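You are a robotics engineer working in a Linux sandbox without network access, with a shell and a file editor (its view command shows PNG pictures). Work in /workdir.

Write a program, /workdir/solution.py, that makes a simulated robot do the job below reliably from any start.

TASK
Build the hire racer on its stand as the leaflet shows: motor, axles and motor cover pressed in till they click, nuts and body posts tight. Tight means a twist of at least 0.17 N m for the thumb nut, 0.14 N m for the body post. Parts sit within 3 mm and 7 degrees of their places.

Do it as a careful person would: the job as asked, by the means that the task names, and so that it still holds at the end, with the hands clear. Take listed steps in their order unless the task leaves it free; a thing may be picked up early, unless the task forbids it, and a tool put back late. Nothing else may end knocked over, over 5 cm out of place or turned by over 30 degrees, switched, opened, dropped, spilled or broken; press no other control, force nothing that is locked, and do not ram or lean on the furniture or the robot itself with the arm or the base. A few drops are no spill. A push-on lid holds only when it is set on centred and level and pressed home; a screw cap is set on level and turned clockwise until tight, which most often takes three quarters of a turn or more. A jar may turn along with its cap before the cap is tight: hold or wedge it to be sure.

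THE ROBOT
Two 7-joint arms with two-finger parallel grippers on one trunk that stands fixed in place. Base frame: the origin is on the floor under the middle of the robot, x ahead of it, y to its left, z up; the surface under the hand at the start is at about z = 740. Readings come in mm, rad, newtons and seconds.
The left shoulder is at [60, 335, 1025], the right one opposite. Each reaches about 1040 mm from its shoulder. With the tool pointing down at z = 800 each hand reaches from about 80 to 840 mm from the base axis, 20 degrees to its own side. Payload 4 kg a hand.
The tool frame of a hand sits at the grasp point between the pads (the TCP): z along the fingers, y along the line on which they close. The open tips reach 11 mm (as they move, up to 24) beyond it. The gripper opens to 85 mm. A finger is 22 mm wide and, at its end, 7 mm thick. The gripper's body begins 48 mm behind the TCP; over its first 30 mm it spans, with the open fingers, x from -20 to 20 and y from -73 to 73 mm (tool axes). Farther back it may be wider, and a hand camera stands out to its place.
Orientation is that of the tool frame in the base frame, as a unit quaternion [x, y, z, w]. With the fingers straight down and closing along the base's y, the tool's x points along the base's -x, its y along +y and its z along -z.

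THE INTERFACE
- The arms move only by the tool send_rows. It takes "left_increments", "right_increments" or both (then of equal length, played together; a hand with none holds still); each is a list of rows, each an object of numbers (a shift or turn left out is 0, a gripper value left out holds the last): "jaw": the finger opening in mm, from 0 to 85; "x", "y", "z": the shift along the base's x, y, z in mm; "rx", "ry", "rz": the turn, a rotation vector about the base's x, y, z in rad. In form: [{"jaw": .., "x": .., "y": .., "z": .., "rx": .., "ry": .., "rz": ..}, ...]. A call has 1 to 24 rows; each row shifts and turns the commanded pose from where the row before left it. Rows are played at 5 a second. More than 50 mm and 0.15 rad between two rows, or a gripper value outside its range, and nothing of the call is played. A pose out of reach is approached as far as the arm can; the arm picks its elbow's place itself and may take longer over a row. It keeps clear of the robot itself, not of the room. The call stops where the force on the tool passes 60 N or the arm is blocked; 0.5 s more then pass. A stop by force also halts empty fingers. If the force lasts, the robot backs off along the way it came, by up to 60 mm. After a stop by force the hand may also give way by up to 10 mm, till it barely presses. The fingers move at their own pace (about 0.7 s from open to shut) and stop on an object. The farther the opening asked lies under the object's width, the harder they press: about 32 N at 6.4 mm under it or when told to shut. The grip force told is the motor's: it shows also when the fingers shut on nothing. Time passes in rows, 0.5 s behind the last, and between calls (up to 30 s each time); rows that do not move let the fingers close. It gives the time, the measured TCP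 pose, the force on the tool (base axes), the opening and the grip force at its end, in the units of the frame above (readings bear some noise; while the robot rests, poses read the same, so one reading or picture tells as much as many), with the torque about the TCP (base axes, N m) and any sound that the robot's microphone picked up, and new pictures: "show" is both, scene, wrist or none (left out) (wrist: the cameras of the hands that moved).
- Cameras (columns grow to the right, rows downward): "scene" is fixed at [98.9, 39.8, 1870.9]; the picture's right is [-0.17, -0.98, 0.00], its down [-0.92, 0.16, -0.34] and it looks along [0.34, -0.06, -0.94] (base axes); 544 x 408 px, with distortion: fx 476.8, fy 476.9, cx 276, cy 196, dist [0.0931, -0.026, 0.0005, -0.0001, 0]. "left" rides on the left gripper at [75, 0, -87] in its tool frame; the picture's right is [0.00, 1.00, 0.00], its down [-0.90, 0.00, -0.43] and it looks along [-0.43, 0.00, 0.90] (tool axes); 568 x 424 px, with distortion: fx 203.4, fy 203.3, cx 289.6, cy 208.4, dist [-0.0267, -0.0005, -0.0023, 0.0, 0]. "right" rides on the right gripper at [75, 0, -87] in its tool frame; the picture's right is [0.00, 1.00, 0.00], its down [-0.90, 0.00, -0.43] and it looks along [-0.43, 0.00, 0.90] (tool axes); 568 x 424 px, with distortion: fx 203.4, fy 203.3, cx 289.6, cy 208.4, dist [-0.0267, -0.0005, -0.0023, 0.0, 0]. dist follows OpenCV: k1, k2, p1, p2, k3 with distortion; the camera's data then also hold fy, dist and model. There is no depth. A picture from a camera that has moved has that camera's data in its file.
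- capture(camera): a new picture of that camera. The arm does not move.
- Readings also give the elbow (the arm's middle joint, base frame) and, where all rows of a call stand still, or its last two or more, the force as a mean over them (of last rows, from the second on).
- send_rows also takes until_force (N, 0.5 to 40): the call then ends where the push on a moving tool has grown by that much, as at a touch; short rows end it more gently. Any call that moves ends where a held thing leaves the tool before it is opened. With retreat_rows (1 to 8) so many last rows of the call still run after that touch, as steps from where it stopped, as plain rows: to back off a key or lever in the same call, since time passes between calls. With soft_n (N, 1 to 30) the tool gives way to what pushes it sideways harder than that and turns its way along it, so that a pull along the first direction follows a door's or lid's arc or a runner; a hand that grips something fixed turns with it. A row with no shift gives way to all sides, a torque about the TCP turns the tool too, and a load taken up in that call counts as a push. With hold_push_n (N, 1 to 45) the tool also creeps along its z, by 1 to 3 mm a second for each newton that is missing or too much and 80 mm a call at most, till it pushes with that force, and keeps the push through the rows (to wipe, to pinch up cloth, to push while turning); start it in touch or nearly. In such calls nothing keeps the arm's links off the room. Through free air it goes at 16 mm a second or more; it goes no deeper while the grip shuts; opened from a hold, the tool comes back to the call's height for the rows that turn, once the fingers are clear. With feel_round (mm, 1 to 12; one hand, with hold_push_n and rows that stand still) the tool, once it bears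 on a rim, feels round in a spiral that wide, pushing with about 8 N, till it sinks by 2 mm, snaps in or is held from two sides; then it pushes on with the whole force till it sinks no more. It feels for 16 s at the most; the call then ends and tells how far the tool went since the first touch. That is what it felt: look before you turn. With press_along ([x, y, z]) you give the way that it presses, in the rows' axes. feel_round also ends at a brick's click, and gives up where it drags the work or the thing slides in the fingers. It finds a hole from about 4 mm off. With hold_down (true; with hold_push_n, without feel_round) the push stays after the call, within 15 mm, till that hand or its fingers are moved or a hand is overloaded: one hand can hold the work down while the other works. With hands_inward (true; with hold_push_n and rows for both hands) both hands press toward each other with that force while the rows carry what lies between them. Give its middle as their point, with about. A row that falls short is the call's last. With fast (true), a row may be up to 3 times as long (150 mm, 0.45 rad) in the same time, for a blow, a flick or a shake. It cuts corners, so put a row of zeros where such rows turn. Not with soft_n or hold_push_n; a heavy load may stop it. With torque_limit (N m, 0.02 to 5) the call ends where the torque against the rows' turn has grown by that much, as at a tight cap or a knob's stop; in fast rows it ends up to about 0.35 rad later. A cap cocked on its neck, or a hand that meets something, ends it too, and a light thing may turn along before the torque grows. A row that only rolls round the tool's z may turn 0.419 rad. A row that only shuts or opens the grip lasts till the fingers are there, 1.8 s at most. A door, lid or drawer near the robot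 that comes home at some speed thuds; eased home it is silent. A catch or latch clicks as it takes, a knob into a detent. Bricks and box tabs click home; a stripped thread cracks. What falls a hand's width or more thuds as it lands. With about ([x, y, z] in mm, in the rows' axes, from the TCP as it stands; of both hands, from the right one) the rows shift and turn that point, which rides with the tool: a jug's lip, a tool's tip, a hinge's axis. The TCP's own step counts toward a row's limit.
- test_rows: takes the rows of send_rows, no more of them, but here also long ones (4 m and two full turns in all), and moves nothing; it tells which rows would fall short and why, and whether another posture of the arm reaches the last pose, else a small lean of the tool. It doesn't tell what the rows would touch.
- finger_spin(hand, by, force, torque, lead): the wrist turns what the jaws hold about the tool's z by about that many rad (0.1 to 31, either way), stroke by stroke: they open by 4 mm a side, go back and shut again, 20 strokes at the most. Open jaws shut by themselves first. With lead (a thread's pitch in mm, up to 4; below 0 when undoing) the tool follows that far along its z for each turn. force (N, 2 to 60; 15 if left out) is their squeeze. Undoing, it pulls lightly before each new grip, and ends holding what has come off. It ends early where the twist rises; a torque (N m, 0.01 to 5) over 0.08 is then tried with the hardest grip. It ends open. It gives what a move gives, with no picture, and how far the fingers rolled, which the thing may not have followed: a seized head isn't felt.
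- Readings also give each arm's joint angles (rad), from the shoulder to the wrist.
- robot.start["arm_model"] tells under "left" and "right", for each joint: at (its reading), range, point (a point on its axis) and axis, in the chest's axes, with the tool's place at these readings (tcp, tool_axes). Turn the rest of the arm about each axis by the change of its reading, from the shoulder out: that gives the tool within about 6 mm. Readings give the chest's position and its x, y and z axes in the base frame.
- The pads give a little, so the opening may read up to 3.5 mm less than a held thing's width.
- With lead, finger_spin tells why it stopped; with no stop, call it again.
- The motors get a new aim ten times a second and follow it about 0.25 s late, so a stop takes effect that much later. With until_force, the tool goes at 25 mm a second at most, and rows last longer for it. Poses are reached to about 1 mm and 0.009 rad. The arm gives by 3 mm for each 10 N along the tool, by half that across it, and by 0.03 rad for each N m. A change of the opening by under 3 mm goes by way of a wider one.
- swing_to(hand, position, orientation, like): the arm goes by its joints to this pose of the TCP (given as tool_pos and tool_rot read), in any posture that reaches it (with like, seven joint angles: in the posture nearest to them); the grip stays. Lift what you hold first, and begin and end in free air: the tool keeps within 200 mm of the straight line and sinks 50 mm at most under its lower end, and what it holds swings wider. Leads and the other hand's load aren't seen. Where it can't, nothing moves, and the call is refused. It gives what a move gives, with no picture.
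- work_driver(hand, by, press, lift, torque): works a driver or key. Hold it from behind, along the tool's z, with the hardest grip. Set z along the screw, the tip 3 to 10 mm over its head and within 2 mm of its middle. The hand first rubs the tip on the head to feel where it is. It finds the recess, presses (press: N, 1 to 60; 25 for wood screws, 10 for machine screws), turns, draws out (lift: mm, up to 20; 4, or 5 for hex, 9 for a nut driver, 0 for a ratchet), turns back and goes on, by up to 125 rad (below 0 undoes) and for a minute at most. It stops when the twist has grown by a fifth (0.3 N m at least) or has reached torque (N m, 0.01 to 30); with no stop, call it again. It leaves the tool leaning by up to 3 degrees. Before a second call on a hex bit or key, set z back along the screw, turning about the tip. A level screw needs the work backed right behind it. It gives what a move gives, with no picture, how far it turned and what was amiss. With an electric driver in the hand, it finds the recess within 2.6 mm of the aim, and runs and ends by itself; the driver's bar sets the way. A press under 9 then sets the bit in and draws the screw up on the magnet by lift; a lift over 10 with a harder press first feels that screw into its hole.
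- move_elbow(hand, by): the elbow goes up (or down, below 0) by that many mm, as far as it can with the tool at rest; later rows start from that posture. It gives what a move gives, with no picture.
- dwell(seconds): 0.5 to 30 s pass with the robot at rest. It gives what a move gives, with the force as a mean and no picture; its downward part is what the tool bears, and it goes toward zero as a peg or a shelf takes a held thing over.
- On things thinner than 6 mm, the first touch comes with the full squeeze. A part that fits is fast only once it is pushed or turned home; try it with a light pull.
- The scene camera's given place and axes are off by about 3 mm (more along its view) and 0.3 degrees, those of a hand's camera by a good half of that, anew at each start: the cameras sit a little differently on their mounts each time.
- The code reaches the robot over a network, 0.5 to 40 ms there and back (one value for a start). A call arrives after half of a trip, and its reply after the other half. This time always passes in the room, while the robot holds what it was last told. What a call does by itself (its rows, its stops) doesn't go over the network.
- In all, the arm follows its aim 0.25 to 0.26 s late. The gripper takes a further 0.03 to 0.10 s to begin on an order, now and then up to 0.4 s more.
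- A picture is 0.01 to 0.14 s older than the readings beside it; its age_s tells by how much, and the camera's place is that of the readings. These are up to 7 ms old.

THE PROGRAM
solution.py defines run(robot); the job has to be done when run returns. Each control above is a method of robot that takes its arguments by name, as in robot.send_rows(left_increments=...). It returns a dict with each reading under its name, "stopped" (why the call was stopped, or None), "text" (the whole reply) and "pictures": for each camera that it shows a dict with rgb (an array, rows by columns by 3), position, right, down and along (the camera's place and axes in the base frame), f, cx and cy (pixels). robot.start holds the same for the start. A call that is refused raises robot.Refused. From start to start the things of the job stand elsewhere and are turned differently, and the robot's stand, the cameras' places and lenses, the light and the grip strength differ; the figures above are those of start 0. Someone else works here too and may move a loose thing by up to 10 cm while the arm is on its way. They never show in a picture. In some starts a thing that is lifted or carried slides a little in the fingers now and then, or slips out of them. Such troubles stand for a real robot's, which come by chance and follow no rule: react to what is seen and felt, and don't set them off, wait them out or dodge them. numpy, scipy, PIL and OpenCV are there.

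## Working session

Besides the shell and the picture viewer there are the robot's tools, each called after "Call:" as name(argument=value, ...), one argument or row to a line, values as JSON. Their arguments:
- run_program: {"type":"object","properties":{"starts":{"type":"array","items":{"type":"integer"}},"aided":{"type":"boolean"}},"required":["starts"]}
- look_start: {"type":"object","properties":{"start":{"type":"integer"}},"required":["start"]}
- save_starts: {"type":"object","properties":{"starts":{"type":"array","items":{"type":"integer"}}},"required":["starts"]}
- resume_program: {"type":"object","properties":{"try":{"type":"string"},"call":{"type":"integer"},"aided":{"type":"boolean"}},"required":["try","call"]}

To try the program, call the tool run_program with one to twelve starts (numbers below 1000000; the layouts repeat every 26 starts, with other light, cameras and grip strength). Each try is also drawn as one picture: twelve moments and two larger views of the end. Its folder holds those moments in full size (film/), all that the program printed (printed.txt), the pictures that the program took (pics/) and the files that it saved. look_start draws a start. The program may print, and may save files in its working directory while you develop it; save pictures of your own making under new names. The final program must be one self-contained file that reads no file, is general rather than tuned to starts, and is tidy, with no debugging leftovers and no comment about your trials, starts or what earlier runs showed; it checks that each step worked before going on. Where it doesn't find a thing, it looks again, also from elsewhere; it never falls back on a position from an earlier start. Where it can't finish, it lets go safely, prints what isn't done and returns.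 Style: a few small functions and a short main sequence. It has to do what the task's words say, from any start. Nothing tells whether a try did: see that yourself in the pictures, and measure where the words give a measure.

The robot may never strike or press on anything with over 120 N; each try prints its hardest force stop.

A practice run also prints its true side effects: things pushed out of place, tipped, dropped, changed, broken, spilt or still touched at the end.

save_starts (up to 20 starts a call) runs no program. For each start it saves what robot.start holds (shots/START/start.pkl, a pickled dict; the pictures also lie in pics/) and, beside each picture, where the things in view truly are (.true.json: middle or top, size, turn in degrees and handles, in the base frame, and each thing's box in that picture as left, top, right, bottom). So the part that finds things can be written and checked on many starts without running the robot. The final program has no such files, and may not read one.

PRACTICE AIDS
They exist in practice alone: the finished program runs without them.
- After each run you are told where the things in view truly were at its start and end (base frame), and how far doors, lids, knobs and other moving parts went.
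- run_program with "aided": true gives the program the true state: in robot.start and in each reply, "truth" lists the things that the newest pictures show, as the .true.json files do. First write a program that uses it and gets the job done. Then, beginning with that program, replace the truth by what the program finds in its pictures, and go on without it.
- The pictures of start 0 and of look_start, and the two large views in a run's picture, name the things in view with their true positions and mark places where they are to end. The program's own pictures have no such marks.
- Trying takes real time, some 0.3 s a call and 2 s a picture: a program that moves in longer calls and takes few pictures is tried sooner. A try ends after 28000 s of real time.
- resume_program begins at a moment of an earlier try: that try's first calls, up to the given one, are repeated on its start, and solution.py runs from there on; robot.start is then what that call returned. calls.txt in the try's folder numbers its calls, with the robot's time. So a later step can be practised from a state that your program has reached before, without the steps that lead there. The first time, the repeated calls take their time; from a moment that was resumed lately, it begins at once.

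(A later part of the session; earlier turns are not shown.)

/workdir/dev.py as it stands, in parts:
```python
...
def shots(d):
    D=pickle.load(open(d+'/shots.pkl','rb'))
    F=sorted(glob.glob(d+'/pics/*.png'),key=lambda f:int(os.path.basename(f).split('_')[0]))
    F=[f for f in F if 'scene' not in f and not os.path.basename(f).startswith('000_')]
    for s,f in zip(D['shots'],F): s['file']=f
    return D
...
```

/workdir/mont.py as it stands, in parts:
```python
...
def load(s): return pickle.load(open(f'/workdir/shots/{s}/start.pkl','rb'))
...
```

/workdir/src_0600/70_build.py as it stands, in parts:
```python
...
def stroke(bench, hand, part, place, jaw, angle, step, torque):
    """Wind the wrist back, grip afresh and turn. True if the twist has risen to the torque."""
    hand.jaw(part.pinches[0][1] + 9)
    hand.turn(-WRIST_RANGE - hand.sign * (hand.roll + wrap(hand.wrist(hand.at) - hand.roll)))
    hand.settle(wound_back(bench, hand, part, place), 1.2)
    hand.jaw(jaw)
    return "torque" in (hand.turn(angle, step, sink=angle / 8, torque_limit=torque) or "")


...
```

```bash
cd /workdir; for s in 211 209; do echo == $s; grep "TROUBLE\|GAVE\|DONE\|^SCENE\|DRAGGED\|  seek\|CRASH\|^END\|FETCHED" runs/026_start$s/log.txt | cut -c1-150; done; for s in 212 215; do echo == $s; grep "TROUBLE\|TORQUE\|  seek\|CRASH\|^END\|leant" runs/026_start$s/log.txt | cut -c1-200; done
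```

```text
== 211
SCENE 0 plan 3 battery t=100 call 55 cpu 39 real 138
TROUBLE t=142 call 70: the battery slipped from the fingers
  seek (27.9s): battery [624.1 251.1 740.0 -0.0 0.0 69.1] err=[0.1 0.1 0.1] yaw 0.1 truetilt 0
DONE battery
SCENE 1 plan 3 motor t=273 call 150 cpu 72 real 318
TROUBLE t=290 call 165: the motor slipped from the fingers
  seek (29.8s): motor [554.6 -96.5 823.7 14.2 27.1 100.8] err=[0.7 0.2 -0.4] yaw 20.9 truetilt 47
  seek (21.0s): motor [474.2 -199.3 757.9 -0.0 0.0 0.3] err=[0.2 -0.6 -0.1] yaw 0.3 truetilt 51
DONE motor
SCENE 2 plan 3 rear axle t=556 call 296 cpu 193 real 731
TROUBLE t=587 call 319: the body post slipped from the fingers
  seek (14.6s): body post [512.4 -177.0 740.0 0.0 0.0 -135.4] err=[0.4 -0.0 0.0] yaw 0.0 truetilt 0
DONE rear axle
SCENE 3 plan 3 motor cover t=705 call 401 cpu 224 real 928
TROUBLE t=727 call 418: the motor cover slipped from the fingers
  seek (20.2s): motor cover [626.1 351.6 740.0 0.0 0.0 -154.2] err=[0.1 -0.4 0.0] yaw -0.2 truetilt 0
DONE motor cover
SCENE 4 plan 3 receiver t=814 call 470 cpu 245 real 1055
TROUBLE t=840 call 488: the receiver slipped from the fingers
  seek (16.4s): receiver [730.1 287.8 740.0 -0.0 0.0 28.6] err=[0.1 -0.2 -0.3] yaw 0.6 truetilt 0
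DONE receiver
SCENE 5 plan 3 speed controller t=924 call 543 cpu 266 real 1152
TROUBLE t=946 call 561: the speed controller slipped from the fingers
  seek (18.3s): speed controller [479.9 190.3 740.0 -0.0 0.0 -85.0] err=[-0.1 -0.7 -0.4] yaw 1.0 truetilt 0
DONE speed controller
SCENE 6 plan 3 transponder t=1029 call 616 cpu 285 real 1266
TROUBLE t=1050 call 634: the battery brace slipped from the fingers
  seek (29.9s): battery brace [440.9 162.0 740.0 0.0 0.0 112.6] err=[-0.1 -0.0 0.0] yaw -0.4 truetilt 0
  seek (14.4s): transponder [557.7 417.1 740.0 0.0 -0.0 -145.0] err=[-0.3 -0.9 0.1] yaw 2.0 truetilt 0
DONE transponder
SCENE 7 plan 3 servo t=1198 call 722 cpu 335 real 1509
TROUBLE t=1216 call 738: the servo slipped from the fingers
  seek (25.6s): servo [493.8 166.4 753.4 130.4 -15.4 120.4] err=[5.5 -0.8 -1.0] yaw -115.7 truetilt 87
  seek (17.8s): servo [584.0 383.1 750.0 28.8 -86.6 28.8] err=[0.2 -0.5 0.0] yaw 166.8 truetilt 90
  seek (18.7s): servo [576.1 274.5 740.0 0.0 0.0 90.5] err=[0.1 -0.5 0.0] yaw -0.5 truetilt 0
DONE servo
SCENE 8 plan 3 battery brace t=1516 call 900 cpu 418 real 1869
TROUBLE t=1539 call 924: the battery brace slipped from the fingers
  seek (24.8s): battery brace [448.7 156.0 740.0 -0.0 -0.0 102.2] err=[0.7 0.0 0.0] yaw 0.2 truetilt 0
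DONE battery brace
SCENE 9 plan 3 body post t=1636 call 987 cpu 445 real 2026
TROUBLE t=1662 call 1009: the body post slipped from the fingers
  seek (24.5s): body post [530.5 26.1 781.5 0.8 89.7 3.7] err=[4.5 -126.9 -1.3] yaw 0.0 truetilt 91
  seek (22.3s): body post [566.2 30.7 791.8 148.4 14.5 -92.4] err=[-18.2 -128.1 -4.9] yaw 0.0 truetilt 91
TROUBLE t=1769 call 1061: there is no way to take the body post
  seek (27.0s): body post [530.5 136.6 782.9 -22.1 91.0 30.7] err=[-0.7 -0.3 -1.3] yaw 0.0 truetilt 91
  seek (15.0s): body post [570.6 345.4 749.8 -61.7 73.8 61.7] err=[0.1 -0.1 -0.2] yaw 0.0 truetilt 92
TROUBLE t=2020 call 1154: the body post has shifted in the fingers
  seek (15.3s): body post [549.3 273.8 740.0 -0.0 0.0 -175.5] err=[0.3 -0.2 -0.0] yaw 0.0 truetilt 0
FETCHED err=[0.5 0.3 0.2] yaw 0.0 truetilt 0
DONE body post
SCENE 10 plan 3 thumb nut t=2124 call 1216 cpu 753 real 2890
TROUBLE t=2147 call 1234: the thumb nut slipped from the fingers
  seek (14.4s): thumb nut [532.9 -205.1 751.9 70.9 68.2 -70.9] err=[-0.4 -0.1 -0.1] yaw 0.0 truetilt 90
  seek (14.7s): thumb nut [524.5 -176.7 740.0 0.0 0.0 -137.6] err=[0.5 0.3 0.0] yaw 0.0 truetilt 0
FETCHED err=[0.5 0.1 0.6] yaw 0.0 truetilt 0
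DONE thumb nut
END t=2319 call 1341 cpu 788
== 209
SCENE 0 plan 2 drag rear axle t=94 call 54 cpu 34 real 131
  seek (39.4s): rear axle [479.6 -370.9 767.7 -0.0 -0.0 67.3] err=[-0.4 0.1 -0.3] yaw 0.3 truetilt 7
  seek (39.1s): rear axle [440.3 -348.2 767.7 0.0 0.0 67.5] err=[0.3 -0.2 -0.3] yaw -0.5 truetilt 7
DRAGGED rear axle [479.6 -370.9 767.7 -0.0 -0.0 67.3] [440.3 -348.2 767.7 0.0 0.0 67.5]
DONE drag rear axle
SCENE 1 plan 2 drag receiver t=242 call 106 cpu 112 real 313
  seek (13.7s): receiver [563.4 477.3 740.0 -0.0 0.0 -171.5] err=[0.4 -0.7 -0.4] yaw -0.5 truetilt 0
  seek (14.1s): receiver [598.7 475.2 740.0 0.0 0.0 -171.0] err=[-0.3 -0.8 -0.4] yaw -0.0 truetilt 0
DRAGGED receiver [563.4 477.3 740.0 -0.0 0.0 -171.5] [598.7 475.2 740.0 0.0 0.0 -171.0]
DONE drag receiver
SCENE 2 plan 2 body post t=361 call 158 cpu 140 real 448
TROUBLE t=413 call 179: the body post slipped from the fingers
  seek (13.9s): body post [611.9 -389.1 749.8 -103.1 39.1 103.1] err=[-0.3 -0.5 -0.2] yaw 0.0 truetilt 92
  seek (14.9s): body post [425.7 -124.9 740.0 0.0 0.0 -179.6] err=[-0.3 0.1 0.0] yaw 0.0 truetilt 0
FETCHED err=[-0.1 -0.1 -0.4] yaw 0.0 truetilt 0
DONE body post
SCENE 3 plan 2 aerial t=608 call 291 cpu 215 real 785
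TROUBLE t=640 call 315: the aerial slipped from the fingers
  seek (15.2s): aerial [641.7 -143.8 742.6 -75.4 64.3 75.6] err=[0.4 0.6 0.1] yaw 0.0 truetilt 90
  seek (16.7s): aerial [572.8 -274.4 742.8 126.2 -0.0 -126.9] err=[-1.2 -0.0 0.1] yaw 0.0 truetilt 90
DONE aerial
SCENE 4 plan 2 thumb nut t=881 call 430 cpu 283 real 1107
TROUBLE t=904 call 449: the thumb nut slipped from the fingers
  seek (15.2s): thumb nut [654.9 -94.9 751.9 -5.0 89.9 5.0] err=[-0.1 -0.2 -0.1] yaw 0.0 truetilt 90
  seek (13.8s): thumb nut [625.4 -491.8 740.0 -0.0 0.0 124.2] err=[0.4 0.2 0.0] yaw 0.0 truetilt 0
FETCHED err=[0.7 0.0 -0.2] yaw 0.0 truetilt 0
DONE thumb nut
SCENE 5 plan 2 front axle t=1063 call 548 cpu 324 real 1302
TROUBLE t=1086 call 564: the front axle slipped from the fingers
  seek (50.3s): front axle [492.2 76.9 784.5 -4.1 -16.9 -143.4] err=[0.2 -0.1 -0.5] yaw 0.8 truetilt 13
DONE front axle
SCENE 6 plan 2 bumper t=1285 call 666 cpu 398 real 1647
TROUBLE t=1309 call 682: the bumper slipped from the fingers
  seek (18.1s): bumper [688.4 402.8 740.0 0.0 0.0 73.0] err=[0.2 -0.6 0.0] yaw -0.0 truetilt 0
DONE bumper
SCENE 7 plan 2 servo t=1398 call 737 cpu 417 real 1769
TROUBLE t=1417 call 752: the servo slipped from the fingers
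  seek (18.1s): servo [472.6 347.0 740.0 -0.0 -0.0 -33.3] err=[-0.4 0.0 0.0] yaw -0.3 truetilt 0
DONE servo
SCENE 8 plan 2 transponder t=1500 call 806 cpu 437 real 1866
TROUBLE t=1519 call 821: the transponder slipped from the fingers
  seek (14.7s): transponder [448.7 285.6 740.0 0.0 0.0 -87.3] err=[-0.3 -0.4 0.1] yaw 0.7 truetilt 0
DONE transponder
SCENE 9 plan 2 battery t=1596 call 873 cpu 453 real 1985
TROUBLE t=1615 call 890: the battery slipped from the fingers
  seek (35.0s): battery [571.9 202.0 794.9 1.7 -11.6 -177.1] err=[-0.3 -0.4 -1.1] yaw 0.5 truetilt 8
DONE battery
SCENE 10 plan 2 battery brace t=1748 call 971 cpu 493 real 2238
TROUBLE t=1767 call 987: the battery brace slipped from the fingers
  seek (35.7s): battery brace [576.1 -1.8 797.4 0.5 -1.2 68.6] err=[0.1 0.0 -0.6] yaw -0.4 truetilt 0
DONE battery brace
SCENE 11 plan 2 motor t=1892 call 1061 cpu 532 real 2501
TROUBLE t=1910 call 1079: the motor slipped from the fingers
  seek (21.1s): motor [446.6 -206.8 757.9 0.0 0.0 89.1] err=[-0.2 0.1 -0.1] yaw 0.1 truetilt 11
DONE motor
END t=2008 call 1136 cpu 555
== 212
TROUBLE t=118 call 66: the fingers met something on their way down
  seek (19.8s): battery [554.0 387.2 740.0 -0.0 0.0 -163.8] err=[-1.0 0.2 0.1] yaw 0.2 truetilt 0
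  seek (34.5s): front axle [520.2 345.4 766.2 8.3 -19.6 44.6] err=[0.2 0.4 0.2] yaw 0.1 truetilt 20
TORQUE thumb nut (-50, 59.5, 62) turned 0.01 stopped in row 3 (right hand): the torque grew by the amount asked; the commanded pose is now the measured one
TORQUE thumb nut (-50, -59.5, 62) turned 0.18 stopped in row 11 (right hand): the torque grew by the amount asked; the commanded pose is now the measured one
TORQUE body post (148, 30, 53) turned 0.22 stopped in row 13 (left hand): the torque grew by the amount asked; the commanded pose is now the measured one
TORQUE body post (148, -30, 53) turned 0.00 stopped in row 2 (left hand): the torque grew by the amount asked; the commanded pose is now the measured one
END t=1564 call 1028 cpu 134
== 215
TORQUE thumb nut (-50, 59.5, 62) turned 0.01 stopped in row 3 (right hand): the torque grew by the amount asked; the commanded pose is now the measured one
TORQUE thumb nut (-50, -59.5, 62) turned 0.04 stopped in row 3 (right hand): the torque grew by the amount asked; the commanded pose is now the measured one
TORQUE body post (148, 30, 53) turned 0.01 stopped in row 3 (right hand): the torque grew by the amount asked; the commanded pose is now the measured one
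TORQUE body post (148, -30, 53) turned 0.02 stopped in row 3 (left hand): the torque grew by the amount asked; the commanded pose is now the measured one
END t=1424 call 950 cpu 74
```

View /workdir/runs/026_start212/film.png

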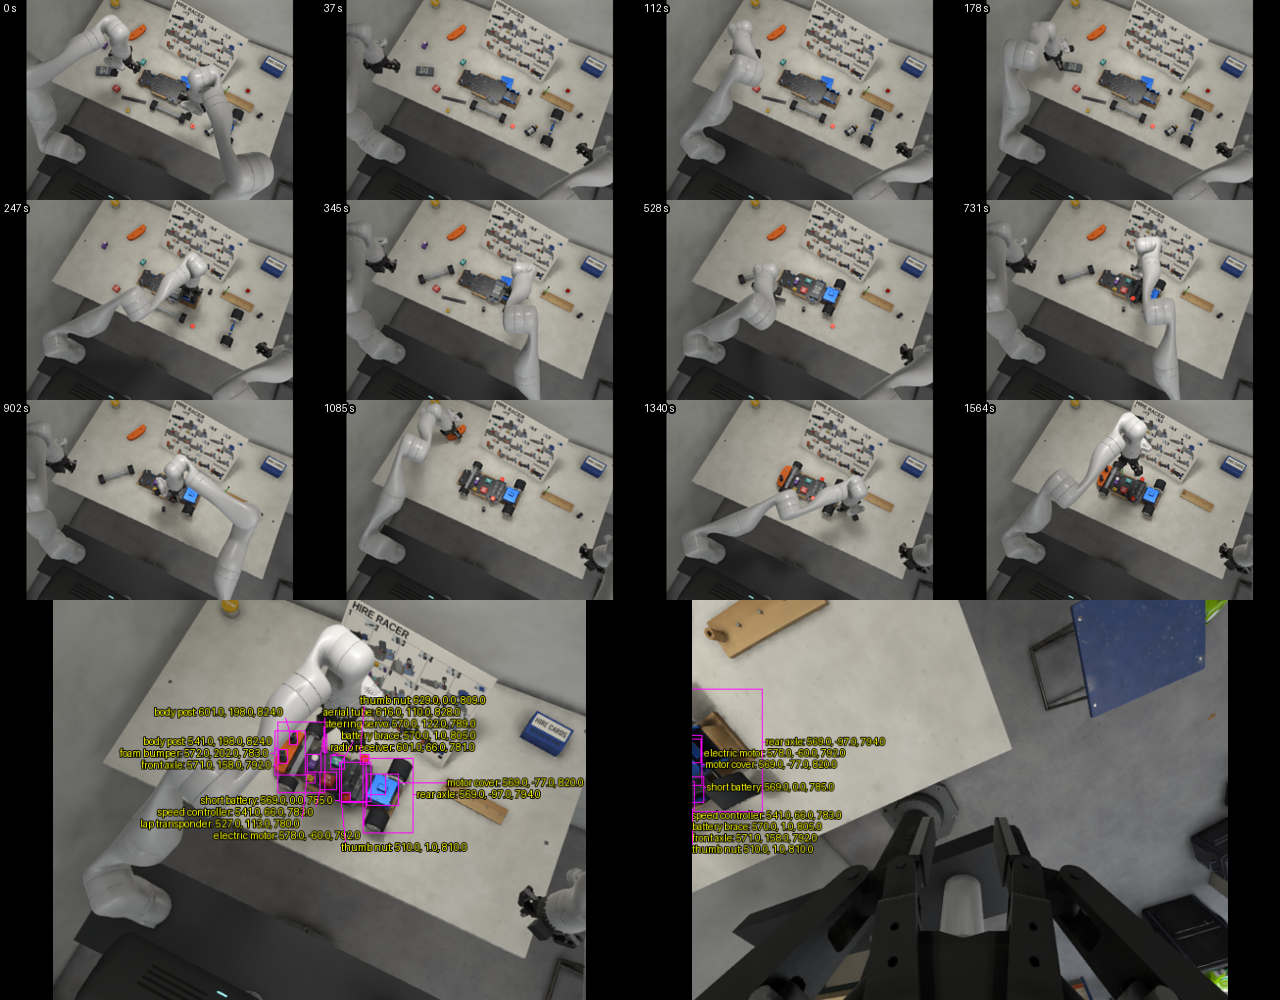

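```bash
cd /workdir; f(){ grep -v "^    look\|^  f" | sed 's/ F=\[[^]]*\]//; s/stopped in row/STOP/; s/(right hand)//; s/(left hand)//; s/; the commanded.*//; s/torque_limit/tl/; s/^ *\.* *//; s/  */ /g' | cut -c1-175; }; awk '/^STEP 13 /{f=1} /^STEP 15 /{f=0} f' runs/026_start212/log.txt | f | grep "tl\|STEP\|\[0.0\]"; awk '/^STEP 18 /{f=1} /^STEP 19 /{f=0} f' runs/026_start212/log.txt | f| grep "tl\|STEP\|\[0.0\]"; tail -62 runs/026_start212/log.txt | f | grep "tl\|TORQUE\|\[0.0\]"; grep -h TORQUE runs/023_*/log.txt | cut -c1-60
```

```text
STEP 13 tighten thumb nut t=904 call 583 cpu 77
589 t=912 r 1r [0 0 0 0] [0.0] -> [629.2 -0.4 831.4 10.9 0.4] M=[-0.02 -0.07 0.02] w=23.9 g=28.0 q7=2.34 
590 t=914 r 24r [0 0 -0.3 -2.3] {'tl': 0.1836} -> [629.0 -0.2 831.2 -11.1 0.5] M=[0.09 -0.04 0.03] w=23.3 g=27.8 q7=1.97 STOP 6 : the torque grew by the amount asked
594 t=917 r 1r [0 0 0 0] [0.0] -> [628.4 -0.7 832.5 10.8 0.2] M=[0.06 -0.06 0.06] w=23.9 g=28.3 q7=2.33 
595 t=920 r 23r [0 0 -0.1 -1.1] {'tl': 0.272} -> [628.2 -0.3 832.4 -13.4 0.2] M=[0.06 -0.05 0.06] w=23.9 g=27.7 q7=1.92 STOP 10 : the torque grew by the amount asked
STEP 14 tighten thumb nut t=924 call 600 cpu 77
608 t=932 r 1r [0 0 0 0] [0.0] -> [509.1 0.4 831.5 17.0 0.3] M=[0.07 -0.04 0.03] w=23.2 g=27.9 q7=2.06 
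609 t=933 r 24r [0 0 -0.3 -2.3] {'tl': 0.1836} -> [508.7 0.6 831.5 10.0 0.1] M=[0.03 0.0 -0.18] w=23.2 g=28.0 q7=1.94 STOP 3 : the torque grew by the amount asked
612 t=936 r 1r [0 0 0 0] [0.0] -> [507.8 0.1 831.6 17.4 0.2] M=[0.0 0.01 0.03] w=23.6 g=27.5 q7=2.06 
613 t=942 r 23r [0 0 -0.1 -1.1] {'tl': 0.272} -> [509.2 1.0 831.5 -45.4 0.1] M=[0.01 -0.02 0.16] w=23.2 g=27.9 q7=1.03 
STEP 18 tighten body post t=1223 call 806 cpu 119
816 t=1246 l 14r [0 0 -0.7 -5.6] {'tl': 0.08} -> [539.7 198.5 822.9 3.6 0.2] M=[0.02 0.0 -0.02] w=19.7 g=7.1 q7=1.93 
821 t=1257 l 14r [0 0 -0.7 -5.6] {'tl': 0.08} -> [541.1 198.3 823.0 126.3 0.1] M=[-0.04 0.01 -0.02] w=19.6 g=5.8 q7=0.50 STOP 9 : the torque grew by the amount asked
824 t=1262 l 1r [0 0 0 0] [0.0] -> [541.0 198.4 822.5 -35.7 0.3] M=[0.06 0.01 -0.01] w=19.9 g=27.3 q7=-2.00 
825 t=1265 l 24r [0 0 -0.3 -2.3] {'tl': 0.15120000000000003} -> [541.4 197.9 822.6 -59.1 0.2] M=[0.01 -0.01 -0.11] w=19.5 g=27.7 q7=-1.64 STOP 6 : the torque grew by the amoun
828 t=1268 l 1r [0 0 0 0] [0.0] -> [541.9 197.8 822.6 -35.5 0.2] M=[-0.02 -0.01 -0.01] w=19.9 g=28.1 q7=-2.01 
829 t=1272 l 23r [0 0 -0.1 -1.1] {'tl': 0.22400000000000003} -> [541.1 198.2 822.5 -68.4 0.2] M=[-0.03 -0.01 -0.14] w=19.5 g=27.6 q7=-1.49 STOP 13 : the torque grew by the amo
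995 t=1514 r 1r [0 0 0 0] [0.0] -> [510.9 1.1 831.7 -143.4 0.2] M=[-0.01 -0.02 0.02] w=24.1 g=28.0 q7=-0.64 
996 t=1515 r 24r [0 0 0.0 -0.46] {'tl': 0.18} -> [510.9 1.5 831.7 -144.1 0.1] M=[-0.05 -0.04 -0.08] w=24.1 g=28.3 q7=-0.64 STOP 3 : the torque grew by the amount asked
TORQUE thumb nut (-50, 59.5, 62) turned 0.01 STOP 3 : the torque grew by the amount asked
1003 t=1524 r 1r [0 0 0 0] [0.0] -> [628.7 -0.1 831.4 -149.3 0.6] M=[0.04 0.02 -0.03] w=23.8 g=27.6 q7=-0.40 
1004 t=1528 r 24r [0 0 0.0 -0.46] {'tl': 0.18} -> [628.8 -0.1 831.2 -159.9 0.5] M=[-0.04 0.02 -0.08] w=23.0 g=27.5 q7=-0.56 STOP 11 : the torque grew by the amount asked
TORQUE thumb nut (-50, -59.5, 62) turned 0.18 STOP 11 : the torque grew by the amount asked
1012 t=1542 l 1r [0 0 0 0] [0.0] -> [539.8 198.3 823.1 163.7 0.3] M=[-0.05 0.06 0.02] w=19.9 g=28.2 q7=0.39 
1013 t=1547 l 24r [0 0 0.0 -0.46] {'tl': 0.15} -> [539.9 198.0 823.2 150.8 0.5] M=[0.0 -0.06 -0.1] w=19.7 g=27.6 q7=0.57 STOP 13 : the torque grew by the amount asked
TORQUE body post (148, 30, 53) turned 0.22 STOP 13 : the torque grew by the amount asked
1021 t=1556 l 1r [0 0 0 0] [0.0] -> [600.0 197.8 822.7 166.1 0.1] M=[0.04 0.07 -0.03] w=19.9 g=27.4 q7=0.33 
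1022 t=1557 l 24r [0 0 0.0 -0.46] {'tl': 0.15} -> [600.6 197.8 822.7 165.9 0.0] M=[0.08 -0.04 -0.06] w=19.9 g=27.4 q7=0.33 STOP 2 : the torque grew by the amount asked
TORQUE body post (148, -30, 53) turned 0.00 STOP 2 : the torque grew by the amount asked
TORQUE thumb nut (-50, 59.5, 62) turned 0.01 stopped in row 
TORQUE thumb nut (-50, -59.5, 62) turned 0.01 stopped in row
TORQUE body post (148, 30, 53) turned 0.01 stopped in row 3 
TORQUE body post (148, -30, 53) turned 0.01 stopped in row 3
TORQUE thumb nut (-50, 59.5, 62) turned 0.07 stopped in row 
TORQUE thumb nut (-50, -59.5, 62) turned 0.49 None
TORQUE body post (148, 30, 53) turned 0.04 stopped in row 3 
TORQUE body post (148, -30, 53) turned 0.31 stopped in row 1
TORQUE thumb nut (-50, 59.5, 62) turned 0.01 stopped in row 
TORQUE thumb nut (-50, -59.5, 62) turned 0.01 stopped in row
TORQUE body post (148, 30, 53) turned 0.00 stopped in row 2 
TORQUE body post (148, -30, 53) turned 0.01 stopped in row 3
TORQUE thumb nut (-50, 59.5, 62) turned 0.03 stopped in row 
TORQUE thumb nut (-50, -59.5, 62) turned 0.01 stopped in row
TORQUE body post (148, 30, 53) turned 0.02 stopped in row 3 
TORQUE body post (148, -30, 53) turned 0.03 stopped in row 3
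```

```bash
cd /workdir; cat > t22.py <<'E'
import pickle,sys
for run in sys.argv[1:]:
    D=pickle.load(open(f'runs/{run}/shots.pkl','rb')); print(run); last={}
    for s in D['shots']:
        T=s['truth']; T=T.get('things',[]) if isinstance(T,dict) else T
        for t in T:
            if t['name'] in('thumb nut','body post') and t['centre'][2]>800 and not s['held']:
                k=(t['name'],round(t['centre'][0]/25)); last.setdefault(k,[])
                if not last[k] or abs(last[k][-1][1]-t['yaw'])>0.5: last[k].append((s['tag'].split()[0],t['yaw'],t['centre'][2]))
    for k,v in last.items(): print(' ',k,v[-5:])
E
python3 t22.py 026_start212 026_start215 023_start145 023_start146 023_start154 023_start126; grep -h "END\|TORQUE" runs/023_start145/log.txt | cut -c1-70; grep -h "g=" runs/023_start145/log.txt | tail -5 | cut -c1-200
```

```text
026_start212
  ('thumb nut', 20) [('9', -169.0, 811.0), ('12', -89.0, 810.0), ('14', -148.0, 810.0)]
  ('thumb nut', 25) [('10', 17.0, 811.0), ('11', 65.0, 808.0), ('12', 66.0, 809.0)]
  ('body post', 22) [('17', 112.0, 825.0), ('18', -30.0, 824.0), ('21', -29.0, 824.0)]
  ('body post', 24) [('19', 70.0, 825.0), ('20', -73.0, 824.0), ('21', -72.0, 824.0)]
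026_start215
  ('thumb nut', 20) [('9', 67.0, 811.0), ('10', 68.0, 811.0), ('11', 67.0, 811.0), ('12', 165.0, 809.0)]
  ('thumb nut', 25) [('10', 28.0, 811.0), ('11', -113.0, 809.0), ('13', 155.0, 809.0), ('19', 156.0, 809.0), ('20', 155.0, 809.0)]
  ('body post', 22) [('17', -30.0, 825.0), ('18', -161.0, 824.0)]
  ('body post', 24) [('19', -13.0, 825.0), ('20', -157.0, 824.0)]
023_start145
  ('thumb nut', 18) [('10', -80.0, 811.0), ('13', 114.0, 809.0), ('15', 112.0, 809.0), ('17', 113.0, 809.0)]
  ('thumb nut', 23) [('11', -115.0, 811.0), ('12', -97.0, 809.0), ('19', -96.0, 809.0)]
  ('body post', 20) [('18', -105.0, 825.0), ('19', 125.0, 824.0)]
  ('body post', 22) [('20', 78.0, 825.0), ('21', -70.0, 824.0)]
023_start146
  ('thumb nut', 14) [('10', 99.0, 811.0), ('13', -168.0, 809.0), ('15', -164.0, 809.0)]
  ('thumb nut', 19) [('11', -121.0, 811.0), ('12', 82.0, 809.0), ('14', -18.0, 809.0), ('15', -17.0, 809.0)]
  ('body post', 16) [('18', -168.0, 825.0), ('19', 63.0, 824.0)]
  ('body post', 18) [('20', 172.0, 825.0), ('21', 29.0, 824.0)]
023_start154
  ('thumb nut', 20) [('10', -46.0, 811.0), ('12', -47.0, 811.0), ('13', 80.0, 809.0)]
  ('thumb nut', 25) [('11', -24.0, 811.0), ('12', -166.0, 809.0), ('13', -167.0, 809.0), ('14', 82.0, 809.0)]
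  ('body post', 22) [('18', 148.0, 825.0), ('19', 13.0, 824.0)]
  ('body post', 24) [('20', -28.0, 825.0), ('21', -162.0, 824.0)]
023_start126
  ('thumb nut', 14) [('11', 44.0, 811.0), ('13', -177.0, 809.0), ('17', -178.0, 809.0), ('17', -177.0, 809.0), ('21', -176.0, 809.0)]
  ('thumb nut', 19) [('11', -169.0, 811.0), ('12', 59.0, 809.0), ('13', 58.0, 809.0), ('14', -44.0, 809.0), ('17', -43.0, 809.0)]
  ('body post', 16) [('18', 144.0, 825.0), ('19', 8.0, 824.0)]
  ('body post', 18) [('20', 67.0, 825.0), ('21', -68.0, 824.0)]
TORQUE thumb nut (-50, 59.5, 62) turned 0.07 stopped in row 4 (right h
TORQUE thumb nut (-50, -59.5, 62) turned 0.49 None
TORQUE body post (148, 30, 53) turned 0.04 stopped in row 3 (left hand
TORQUE body post (148, -30, 53) turned 0.31 stopped in row 17 (left ha
END t=1397 call 901 cpu 64
    . 897 t=1391 l 1r [0 0 0 0] [35.4]  -> [549.1 197.9 823.2 146.6 0.2] F=[1.0 -0.4 0.3] M=[0.02 -0.02 -0.04] w=35.5 g=0.1 q7=0.74 
    . 898 t=1393 l 4r [-0.1 -0.2 49.9 0.0]   -> [550.1 198.1 873.8 146.6 0.2] F=[-0.4 0.4 0.1] M=[-0.01 -0.01 -0.03] w=35.5 g=0.1 q7=0.69 
    . 899 t=1394 l 1r [0 0 0 0] [51.5]  -> [550.2 198.1 873.7 146.6 0.2] F=[-0.6 0.8 -1.0] M=[0.01 0.0 -0.02] w=51.6 g=0.0 q7=0.69 
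    . 900 t=1395 l 4r [-0.0 -0.1 49.9 0.0]   -> [549.7 197.5 921.9 146.5 0.2] F=[-0.5 0.3 -0.2] M=[0.01 0.0 0.0] w=51.6 g=0.2 q7=0.66 
    . 901 t=1397 l 5r [-29.8 -148.1 117.2 0.03] [85.0]  -> [520.2 50.4 1040.7 148.3 0.2] F=[-0.2 -1.2 0.4] M=[0.02 -0.05 0.05] w=85.0 g=0.0 q7=0.27 
```

```bash
cd /workdir; for d in runs/02[1-6]_*; do echo -n "$d "; grep -o "\[0.0\]  -> .* g=[0-9.]*" $d/log.txt | sed 's/.*g=//' | sort -n | awk '{a[NR]=$1} END{print a[int(NR/2)+1]}'; done; f(){ grep -v "^    look\|^  f" | sed 's/ F=\[[^]]*\]//; s/stopped in row/STOP/; s/(right hand)//; s/(left hand)//; s/: the torque.*//; s/torque_limit/tl/; s/^ *\.* *//; s/  */ /g' | cut -c1-175; }; cat runs/023_start145/log.txt | f | grep "tl': 0.[12][1-9]\|STEP.*tighten"
```

```text
runs/021_start117 21.7
runs/021_start118 20.9
runs/021_start120 27.9
runs/021_start121 23.7
runs/022_start122 40.9
runs/022_start123 25.8
runs/022_start124 23.6
runs/022_start126 40.6
runs/023_start126 40.8
runs/023_start145 24.7
runs/023_start146 36.8
runs/023_start154 35.7
runs/024_start134 41.7
runs/024_start137 24.7
runs/024_start142 42.7
runs/024_start155 25.7
runs/025_start200 32.3
runs/025_start201 29.4
runs/025_start202 38.4
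runs/025_start203 40.7
runs/026_start209 25.3
runs/026_start211 19.7
runs/026_start212 27.9
runs/026_start215 30.7
STEP 12 tighten thumb nut t=679 call 468 cpu 48
483 t=720 r 24r [0 0 -0.3 -2.3] {'tl': 0.1836} -> [579.1 -0.3 831.6 -118.7 0.3] M=[-0.01 0.01 -0.02] w=24.1 g=24.4 q7=0.22 
487 t=730 r 24r [0 0 -0.3 -2.3] {'tl': 0.1836} -> [578.9 -0.4 830.8 -118.2 0.1] M=[0.01 -0.02 -0.03] w=23.5 g=24.8 q7=0.18 
493 t=741 r 24r [0 0 -0.3 -2.3] {'tl': 0.1836} -> [579.6 -0.6 831.9 -118.4 0.1] M=[0.01 -0.05 -0.01] w=24.3 g=24.7 q7=0.08 
499 t=750 r 24r [0 0 -0.3 -2.3] {'tl': 0.1836} -> [578.5 -0.1 830.5 -29.5 0.4] M=[0.03 -0.02 -0.07] w=23.8 g=25.0 q7=1.51 STOP 10 
504 t=759 r 23r [0 0 -0.1 -1.1] {'tl': 0.272} -> [579.3 -0.5 831.1 -26.8 0.2] M=[0.0 0.0 0.0] w=23.9 g=25.3 q7=1.56 STOP 16 
STEP 13 tighten thumb nut t=764 call 509 cpu 48
525 t=805 r 24r [0 0 -0.3 -2.3] {'tl': 0.1836} -> [459.6 0.5 831.6 -111.3 0.3] M=[0.03 0.01 0.03] w=24.0 g=24.7 q7=-0.01 
530 t=816 r 24r [0 0 -0.3 -2.3] {'tl': 0.1836} -> [460.1 0.8 832.6 -111.8 0.5] M=[0.03 0.02 0.04] w=23.4 g=24.9 q7=-0.18 
534 t=825 r 24r [0 0 -0.3 -2.3] {'tl': 0.1836} -> [460.0 0.3 831.9 -41.9 0.5] M=[-0.01 0.03 -0.04] w=23.2 g=24.8 q7=0.92 STOP 12 
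539 t=835 r 23r [0 0 -0.1 -1.1] {'tl': 0.272} -> [459.5 0.7 831.7 -26.1 0.2] M=[0.02 0.01 0.01] w=23.7 g=24.8 q7=1.16 STOP 18 
STEP 14 tighten thumb nut t=841 call 545 cpu 49
552 t=849 r 24r [0 0 -0.3 -2.3] {'tl': 0.1836} -> [578.2 -1.1 831.9 6.3 0.3] M=[-0.08 0.0 -0.02] w=23.3 g=24.6 q7=2.07 STOP 3 
556 t=857 r 23r [0 0 -0.1 -1.1] {'tl': 0.272} -> [578.0 -0.7 831.9 -26.2 0.3] M=[-0.04 0.05 0.05] w=23.4 g=24.6 q7=1.51 STOP 16 
STEP 15 tighten thumb nut t=861 call 561 cpu 49
569 t=870 r 24r [0 0 -0.3 -2.3] {'tl': 0.1836} -> [460.8 0.8 832.0 5.7 0.2] M=[-0.05 0.02 0.03] w=23.4 g=25.1 q7=1.71 STOP 5 
574 t=880 r 23r [0 0 -0.1 -1.1] {'tl': 0.272} -> [459.9 0.2 831.3 -42.8 0.2] M=[0.04 -0.08 0.1] w=24.1 g=24.8 q7=0.88 
STEP 19 tighten body post t=1047 call 684 cpu 53
705 t=1092 l 24r [0 0 -0.3 -2.3] {'tl': 0.15120000000000003} -> [489.8 198.0 823.0 -48.9 0.3] M=[0.01 -0.02 -0.05] w=19.4 g=25.2 q7=-1.73 STOP 3 
709 t=1101 l 23r [0 0 -0.1 -1.1] {'tl': 0.22400000000000003} -> [490.1 198.7 822.7 -99.7 0.0] M=[-0.02 0.0 0.17] w=19.6 g=24.2 q7=-0.96 
STEP 21 tighten body post t=1233 call 794 cpu 62
814 t=1282 l 24r [0 0 -0.3 -2.3] {'tl': 0.15120000000000003} -> [549.3 198.4 822.1 -66.7 0.1] M=[0.0 -0.01 -0.15] w=19.7 g=24.9 q7=-1.58 STOP 8 
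818 t=1285 l 23r [0 0 -0.1 -1.1] {'tl': 0.22400000000000003} -> [549.5 198.2 822.5 -38.3 0.4] M=[-0.02 0.01 -0.02] w=19.7 g=24.6 q7=-1.91 STOP 3 
867 t=1343 r 24r [0 0 0.0 -0.46] {'tl': 0.18} -> [459.2 -1.3 831.3 -143.9 0.5] M=[-0.02 0.06 0.02] w=23.0 g=24.7 q7=0.16 STOP 4 
875 t=1356 r 24r [0 0 0.0 -0.46] {'tl': 0.18} -> [578.1 -0.9 832.4 -173.5 0.3] M=[-0.02 0.01 0.17] w=23.0 g=24.8 q7=-0.22 
876 t=1357 r 2r [0 0 0.0 -0.04] {'tl': 0.18} -> [577.7 -1.1 832.4 -175.5 0.5] M=[0.01 0.02 0.23] w=23.4 g=25.2 q7=-0.25 
886 t=1375 l 24r [0 0 0.0 -0.46] {'tl': 0.15} -> [489.8 197.8 822.7 160.1 0.3] M=[0.03 -0.01 0.03] w=19.5 g=24.6 q7=0.55 STOP 3 
896 t=1390 l 24r [0 0 0.0 -0.46] {'tl': 0.15} -> [549.1 198.0 823.3 146.6 0.2] M=[-0.03 -0.02 -0.02] w=19.4 g=24.9 q7=0.74 STOP 17 
```

```bash
cd /workdir; cat exp4.py | head -50; for s in 124 123; do echo == $s; grep -v "^    l" runs/022_start$s/log.txt | grep -i "curve\|TORQ\|^M\|^ *[0-9]" | cut -c1-260 | head -24; done
```

```text
def true_yaw(bench, hand, part, place):
    hand.look(); T = G["truth"]; T = T.get("things", []) if isinstance(T, dict) else T
    c = apply(bench.car, place)
    T = [t for t in T if t["name"] == part.name]
    t = min(T, key=lambda t: np.linalg.norm(c[:2] - t["centre"][:2]))
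    return t["yaw"], t["centre"][2]
def curve(bench, part, place, limits, step):
    hand = min(bench.hands, key=lambda hand: hand.strain(wound_back(bench, hand, part, place)) + (hand is not bench.hand))
    start = wound_back(bench, hand, part, place); w = part.pinches[0][1]
    reach_in(bench, hand, start, w + 12)
    hand.jaw(0); y0, z = true_yaw(bench, hand, part, place); slips = 0
    for L in limits:
        if hand.sign * hand.wrist(hand.at) > 1.7:
            hand.jaw(w + 9); hand.turn(-WRIST_RANGE - hand.sign * (hand.roll + wrap(hand.wrist(hand.at) - hand.roll))); hand.settle(start, 1.2); hand.jaw(0)
        a = yaw_of(hand.at @ DOWN)
        stopped = hand.turn(23.5 * step, step, torque_limit=L)
        y, z = true_yaw(bench, hand, part, place)
        log(f"CURVE {part.name} L={L} step {step} hand {np.degrees(wrap(a - yaw_of(hand.at @ DOWN))):.1f} true {np.degrees(wrap(np.radians(y0 - y))):.0f} z {z} {'stop' if stopped else 'NO STOP'}")
        y0 = y
    let_go(bench, hand)
def snug(bench, part, place):
    hand = min(bench.hands, key=lambda hand: hand.strain(wound_back(bench, hand, part, place)) + (hand is not bench.hand))
    reach_in(bench, hand, wound_back(bench, hand, part, place), part.pinches[0][1] + 12)
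    run_down(bench, hand, part, place, 3); let_go(bench, hand)
def run(robot):
    robot = Spy(robot); bench = G["bench"] = Bench(robot)
    get_ready(bench)
    try:
        if bench.car[1, 3] > 0:
            for s in STEPS:
                if s[1] in (BATTERY, BRACE) or s[0] is start_thread and s[1] is NUT: persist(bench, *s)
            tighten(bench, NUT, FAR_NUT, NUT_TORQUE)
            snug(bench, NUT, NEAR_NUT)
            curve(bench, NUT, NEAR_NUT, (.08, .08, .1, .1, .12, .12, .14, .16, .18, .18, .2, .22, .22, .22, .17, .25, .28), .04)
            curve(bench, NUT, FAR_NUT, (.1, .13, .15, .17, .19, .21, .23, .25, .28, .31, .35, .4, .45, .5, .6, .7), .02)
        else:
            for s in STEPS:
                if s[1] is BUMPER or s[0] is start_thread and s[1] is POST: persist(bench, *s)
            tighten(bench, POST, FAR_POST, POST_TORQUE)
            snug(bench, POST, NEAR_POST)
            curve(bench, POST, NEAR_POST, (.08, .08, .1, .1, .12, .12, .14, .16, .16, .19, .19, .19, .14, .22, .25), .04)
            curve(bench, POST, FAR_POST, (.1, .12, .14, .16, .18, .2, .22, .25, .28, .31, .35, .4, .45, .5, .6), .02)
    except Exception:
        log(traceback.format_exc())
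    pickle.dump(dict(shots=SHOTS, states={}), open("shots.pkl", "wb"))
== 124
    . 135 t=223 l 13r [0 0 0.0 -3.6]  {'hold_push_n': 4 'torque_limit': 0.1} -> [460.5 -0.6 834.1 -20.9 0.1] F=[-0.2 1.1 5.3] M=[0.02 0.02 0.01] w=23.2 g=23.8 q7=2.45 
    . 140 t=237 l 14r [0 0 -0.7 -5.6]  {'torque_limit': 0.08} -> [461.1 -0.1 831.0 -20.6 0.3] F=[-0.9 -1.7 -0.5] M=[0.01 0.06 0.0] w=23.1 g=3.6 q7=2.03 
    . 144 t=249 l 14r [0 0 -0.7 -5.6]  {'torque_limit': 0.08} -> [461.3 -0.2 830.8 -20.5 0.3] F=[-2.1 0.3 0.9] M=[0.06 0.05 0.06] w=23.5 g=3.1 q7=2.03 
    . 149 t=262 l 14r [0 0 -0.7 -5.6]  {'torque_limit': 0.08} -> [460.2 -0.6 832.0 -20.4 0.2] F=[2.0 0.9 1.4] M=[0.03 -0.05 0.01] w=23.2 g=4.1 q7=2.06 
    . 182 t=309 l 13r [0 0 0.0 -3.6]  {'hold_push_n': 4 'torque_limit': 0.1} -> [580.0 -0.7 833.2 -13.3 0.5] F=[0.6 1.6 5.3] M=[0.03 -0.07 0.0] w=23.2 g=24.0 q7=2.30 
    . 186 t=323 l 14r [0 0 -0.7 -5.6]  {'torque_limit': 0.08} -> [579.2 -0.6 830.3 -13.4 0.5] F=[-1.8 1.9 0.0] M=[0.04 0.05 0.05] w=24.0 g=5.1 q7=2.23 
    . 191 t=338 l 14r [0 0 -0.7 -5.6]  {'torque_limit': 0.08} -> [578.1 0.2 831.6 -13.3 0.4] F=[0.1 -0.1 0.1] M=[0.01 0.03 0.02] w=23.7 g=4.7 q7=2.34 
    . 195 t=351 l 14r [0 0 -0.7 -5.6]  {'torque_limit': 0.08} -> [579.2 -0.5 832.0 -13.7 0.2] F=[-1.7 0.3 0.3] M=[0.02 0.05 0.0] w=23.9 g=3.9 q7=2.35 
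    . 207 t=376 l 14r [0 0 -0.7 -5.6]  {'torque_limit': 0.08} -> [579.1 -0.0 831.7 -13.7 0.3] F=[-0.2 -0.2 -0.8] M=[-0.03 0.0 -0.01] w=23.4 g=3.7 q7=2.25 
    . 211 t=388 l 14r [0 0 -0.7 -5.6]  {'torque_limit': 0.08} -> [578.7 -0.1 832.3 -13.2 0.3] F=[0.5 -0.7 0.6] M=[0.02 0.02 0.0] w=23.6 g=3.3 q7=2.28 
    . 215 t=401 l 14r [0 0 -0.7 -5.6]  {'torque_limit': 0.08} -> [578.6 -0.3 832.3 -13.4 0.4] F=[-0.5 0.0 1.0] M=[-0.01 0.04 -0.04] w=24.0 g=5.5 q7=2.34 
    . 216 t=423 l finger_spin [0 0 0 0]  {'by': 4 'force': 15 'torque': 0.22 'lead': 0.8} -> [578.3 0.2 832.3 110.4 0.2] F=[0.4 -0.1 0.6] M=[0.02 -0.02 0.01] w=36.4 g=0.1 q7=0.41 fingers rolled: 0.733 | strokes: 3 | stopped: the twist at the wrist rose to the 
    . 228 t=450 l 14r [0 0 -0.7 -5.6]  {'torque_limit': 0.08} -> [460.2 -0.3 833.0 -20.9 0.3] F=[-1.6 1.9 0.3] M=[0.02 0.03 0.01] w=23.3 g=4.2 q7=2.00 
    . 232 t=462 l 14r [0 0 -0.7 -5.6]  {'torque_limit': 0.08} -> [460.6 -0.5 833.0 -21.0 0.1] F=[-1.1 0.3 0.9] M=[0.01 0.06 0.01] w=23.5 g=3.1 q7=2.05 
    . 237 t=475 l 14r [0 0 -0.7 -5.6]  {'torque_limit': 0.08} -> [460.0 0.1 831.6 -21.0 0.1] F=[-1.9 1.7 1.2] M=[0.03 -0.01 0.05] w=23.7 g=4.4 q7=2.07 
    . 247 t=497 l 24r [0 0 0.0 -0.94]  {'torque_limit': 0.08} -> [459.6 -0.2 831.4 -113.4 0.1] F=[0.6 0.0 0.8] M=[-0.01 0.02 0.02] w=24.0 g=23.8 q7=-1.92 
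CURVE thumb nut L=0.08 step 0.04 hand 53.9 true 54 z 809.0 NO STOP
    . 250 t=504 l 24r [0 0 0.0 -0.94]  {'torque_limit': 0.08} -> [459.6 -0.0 831.3 -167.1 0.0] F=[-0.7 0.5 0.8] M=[-0.01 0.01 0.08] w=24.0 g=24.0 q7=-1.16 
CURVE thumb nut L=0.08 step 0.04 hand 53.7 true 53 z 809.0 NO STOP
    . 253 t=511 l 24r [0 0 0.0 -0.94]  {'torque_limit': 0.1} -> [460.2 -0.2 831.3 155.5 0.1] F=[-0.3 0.4 -0.9] M=[0.0 -0.01 -0.13] w=23.4 g=23.3 q7=-0.61 stopped in row 18 (left hand): the torque grew by the amount asked; the commanded pose is now the measured
CURVE thumb nut L=0.1 step 0.04 hand 37.1 true 21 z 809.0 stop
    . 256 t=513 l 24r [0 0 0.0 -0.94]  {'torque_limit': 0.1} -> [460.2 -0.2 831.3 154.7 0.0] F=[0.6 0.2 -0.5] M=[-0.01 0.02 -0.08] w=23.4 g=23.3 q7=-0.60 stopped in row 3 (left hand): the torque grew by the amount asked; the commanded pose is now the measured 
CURVE thumb nut L=0.1 step 0.04 hand 0.9 true 1 z 809.0 stop
    . 259 t=515 l 24r [0 0 0.0 -0.94]  {'torque_limit': 0.12} -> [460.2 -0.2 831.3 153.8 0.0] F=[-0.2 0.2 0.4] M=[0.05 0.0 0.01] w=23.4 g=24.4 q7=-0.58 stopped in row 3 (left hand): the torque grew by the amount asked; the commanded pose is now the measured on
== 123
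    . 160 t=251 l 13r [0 0 0.0 -3.6]  {'hold_push_n': 4 'torque_limit': 0.1} -> [411.2 0.2 834.6 -24.6 0.4] F=[-0.6 0.2 2.3] M=[-0.01 0.01 0.04] w=23.2 g=26.4 q7=2.56 
    . 165 t=263 l 14r [0 0 -0.7 -5.6]  {'torque_limit': 0.08} -> [409.8 0.2 830.9 -24.7 0.2] F=[-0.4 2.4 0.7] M=[0.08 -0.01 0.03] w=23.8 g=4.6 q7=2.01 
    . 169 t=275 l 14r [0 0 -0.7 -5.6]  {'torque_limit': 0.08} -> [409.6 0.0 831.9 -23.9 0.2] F=[-0.2 2.2 -0.1] M=[0.07 0.07 0.0] w=23.9 g=4.0 q7=2.03 
    . 173 t=287 l 14r [0 0 -0.7 -5.6]  {'torque_limit': 0.08} -> [409.9 0.3 831.8 -24.4 0.3] F=[-1.1 -0.3 -0.1] M=[-0.01 0.04 -0.02] w=23.6 g=4.1 q7=2.02 
    . 208 t=343 r 13r [0 0 0.0 -3.6]  {'hold_push_n': 4 'torque_limit': 0.1} -> [528.9 -1.0 832.9 54.7 0.3] F=[1.4 3.9 4.5] M=[0.12 -0.05 0.03] w=23.3 g=26.0 q7=-2.27 
    . 214 t=357 r 14r [0 0 -0.7 -5.6]  {'torque_limit': 0.08} -> [529.0 0.1 831.0 55.0 0.3] F=[0.1 0.0 -1.0] M=[0.03 0.01 0.02] w=23.8 g=2.7 q7=-2.17 
    . 219 t=370 r 14r [0 0 -0.7 -5.6]  {'torque_limit': 0.08} -> [528.6 -0.7 831.2 54.5 0.3] F=[0.8 -0.5 -0.2] M=[-0.03 0.01 0.03] w=23.1 g=2.5 q7=-2.13 
    . 223 t=382 r 14r [0 0 -0.7 -5.6]  {'torque_limit': 0.08} -> [529.1 -0.8 830.8 55.0 0.3] F=[-0.6 1.3 0.6] M=[-0.06 0.01 0.02] w=23.3 g=3.1 q7=-2.22 
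    . 236 t=407 r 14r [0 0 -0.7 -5.6]  {'torque_limit': 0.08} -> [529.2 -1.3 831.5 54.8 0.3] F=[-0.5 -0.3 0.9] M=[0.05 -0.05 0.0] w=23.8 g=2.5 q7=-2.16 
    . 240 t=419 r 14r [0 0 -0.7 -5.6]  {'torque_limit': 0.08} -> [528.6 -1.1 832.0 55.0 0.2] F=[-0.4 0.1 0.3] M=[0.04 0.01 0.02] w=23.9 g=3.8 q7=-2.13 
    . 244 t=431 r 14r [0 0 -0.7 -5.6]  {'torque_limit': 0.08} -> [529.1 -1.2 831.6 54.8 0.3] F=[-1.2 -0.8 1.7] M=[-0.02 0.04 -0.04] w=24.1 g=4.6 q7=-2.17 
    . 245 t=455 r finger_spin [0 0 0 0]  {'by': 4 'force': 15 'torque': 0.22 'lead': 0.8} -> [529.2 -0.6 832.4 -175.6 0.2] F=[0.0 -0.4 -0.2] M=[0.02 0.02 -0.05] w=36.4 g=0.1 q7=-0.23 fingers rolled: 0.698 | strokes: 3 | stopped: the twist at the wrist rose to 
    . 260 t=484 r 14r [0 0 -0.7 -5.6]  {'torque_limit': 0.08} -> [409.7 0.3 832.1 63.1 0.3] F=[-1.2 1.0 1.2] M=[0.07 0.04 0.02] w=23.7 g=2.3 q7=-1.85 
    . 264 t=496 r 14r [0 0 -0.7 -5.6]  {'torque_limit': 0.08} -> [410.7 -0.0 831.5 63.1 0.3] F=[-1.4 -1.6 0.3] M=[-0.05 0.02 -0.02] w=23.5 g=4.8 q7=-2.03 
    . 269 t=509 r 14r [0 0 -0.7 -5.6]  {'torque_limit': 0.08} -> [409.9 1.7 832.2 63.3 0.1] F=[-0.8 -0.6 1.9] M=[-0.03 -0.02 0.02] w=23.0 g=1.8 q7=-1.97 
    . 279 t=530 r 24r [0 0 0.0 -0.94]  {'torque_limit': 0.08} -> [409.3 0.5 832.2 -29.5 0.4] F=[1.7 -0.7 2.1] M=[0.01 0.02 0.07] w=24.0 g=26.2 q7=1.96 
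CURVE thumb nut L=0.08 step 0.04 hand 53.7 true 54 z 809.0 NO STOP
    . 282 t=538 r 24r [0 0 0.0 -0.94]  {'torque_limit': 0.08} -> [409.5 0.7 832.1 -75.8 0.5] F=[-1.2 1.4 -0.5] M=[-0.05 0.0 -0.03] w=24.0 g=26.0 q7=1.32 stopped in row 21 (right hand): the torque grew by the amount asked; the commanded pose is now the measured
CURVE thumb nut L=0.08 step 0.04 hand 45.8 true 46 z 809.0 stop
    . 285 t=540 r 24r [0 0 0.0 -0.94]  {'torque_limit': 0.1} -> [409.5 0.5 832.1 -76.8 0.6] F=[-0.1 -0.7 -0.8] M=[-0.02 -0.04 0.03] w=24.0 g=26.0 q7=1.30 stopped in row 3 (right hand): the torque grew by the amount asked; the commanded pose is now the measured
CURVE thumb nut L=0.1 step 0.04 hand 1.5 true 1 z 809.0 stop
    . 288 t=542 r 24r [0 0 0.0 -0.94]  {'torque_limit': 0.1} -> [409.4 0.7 832.1 -78.9 0.6] F=[-0.4 0.0 0.1] M=[0.04 0.0 -0.08] w=24.0 g=25.5 q7=1.26 stopped in row 3 (right hand): the torque grew by the amount asked; the commanded pose is now the measured one
CURVE thumb nut L=0.1 step 0.04 hand 2.0 true 2 z 809.0 stop
    . 291 t=544 r 24r [0 0 0.0 -0.94]  {'torque_limit': 0.12} -> [409.5 0.7 832.1 -81.4 0.7] F=[-0.1 0.9 -0.3] M=[0.01 0.03 -0.08] w=24.0 g=25.6 q7=1.23 stopped in row 3 (right hand): the torque grew by the amount asked; the commanded pose is now the measured 
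```

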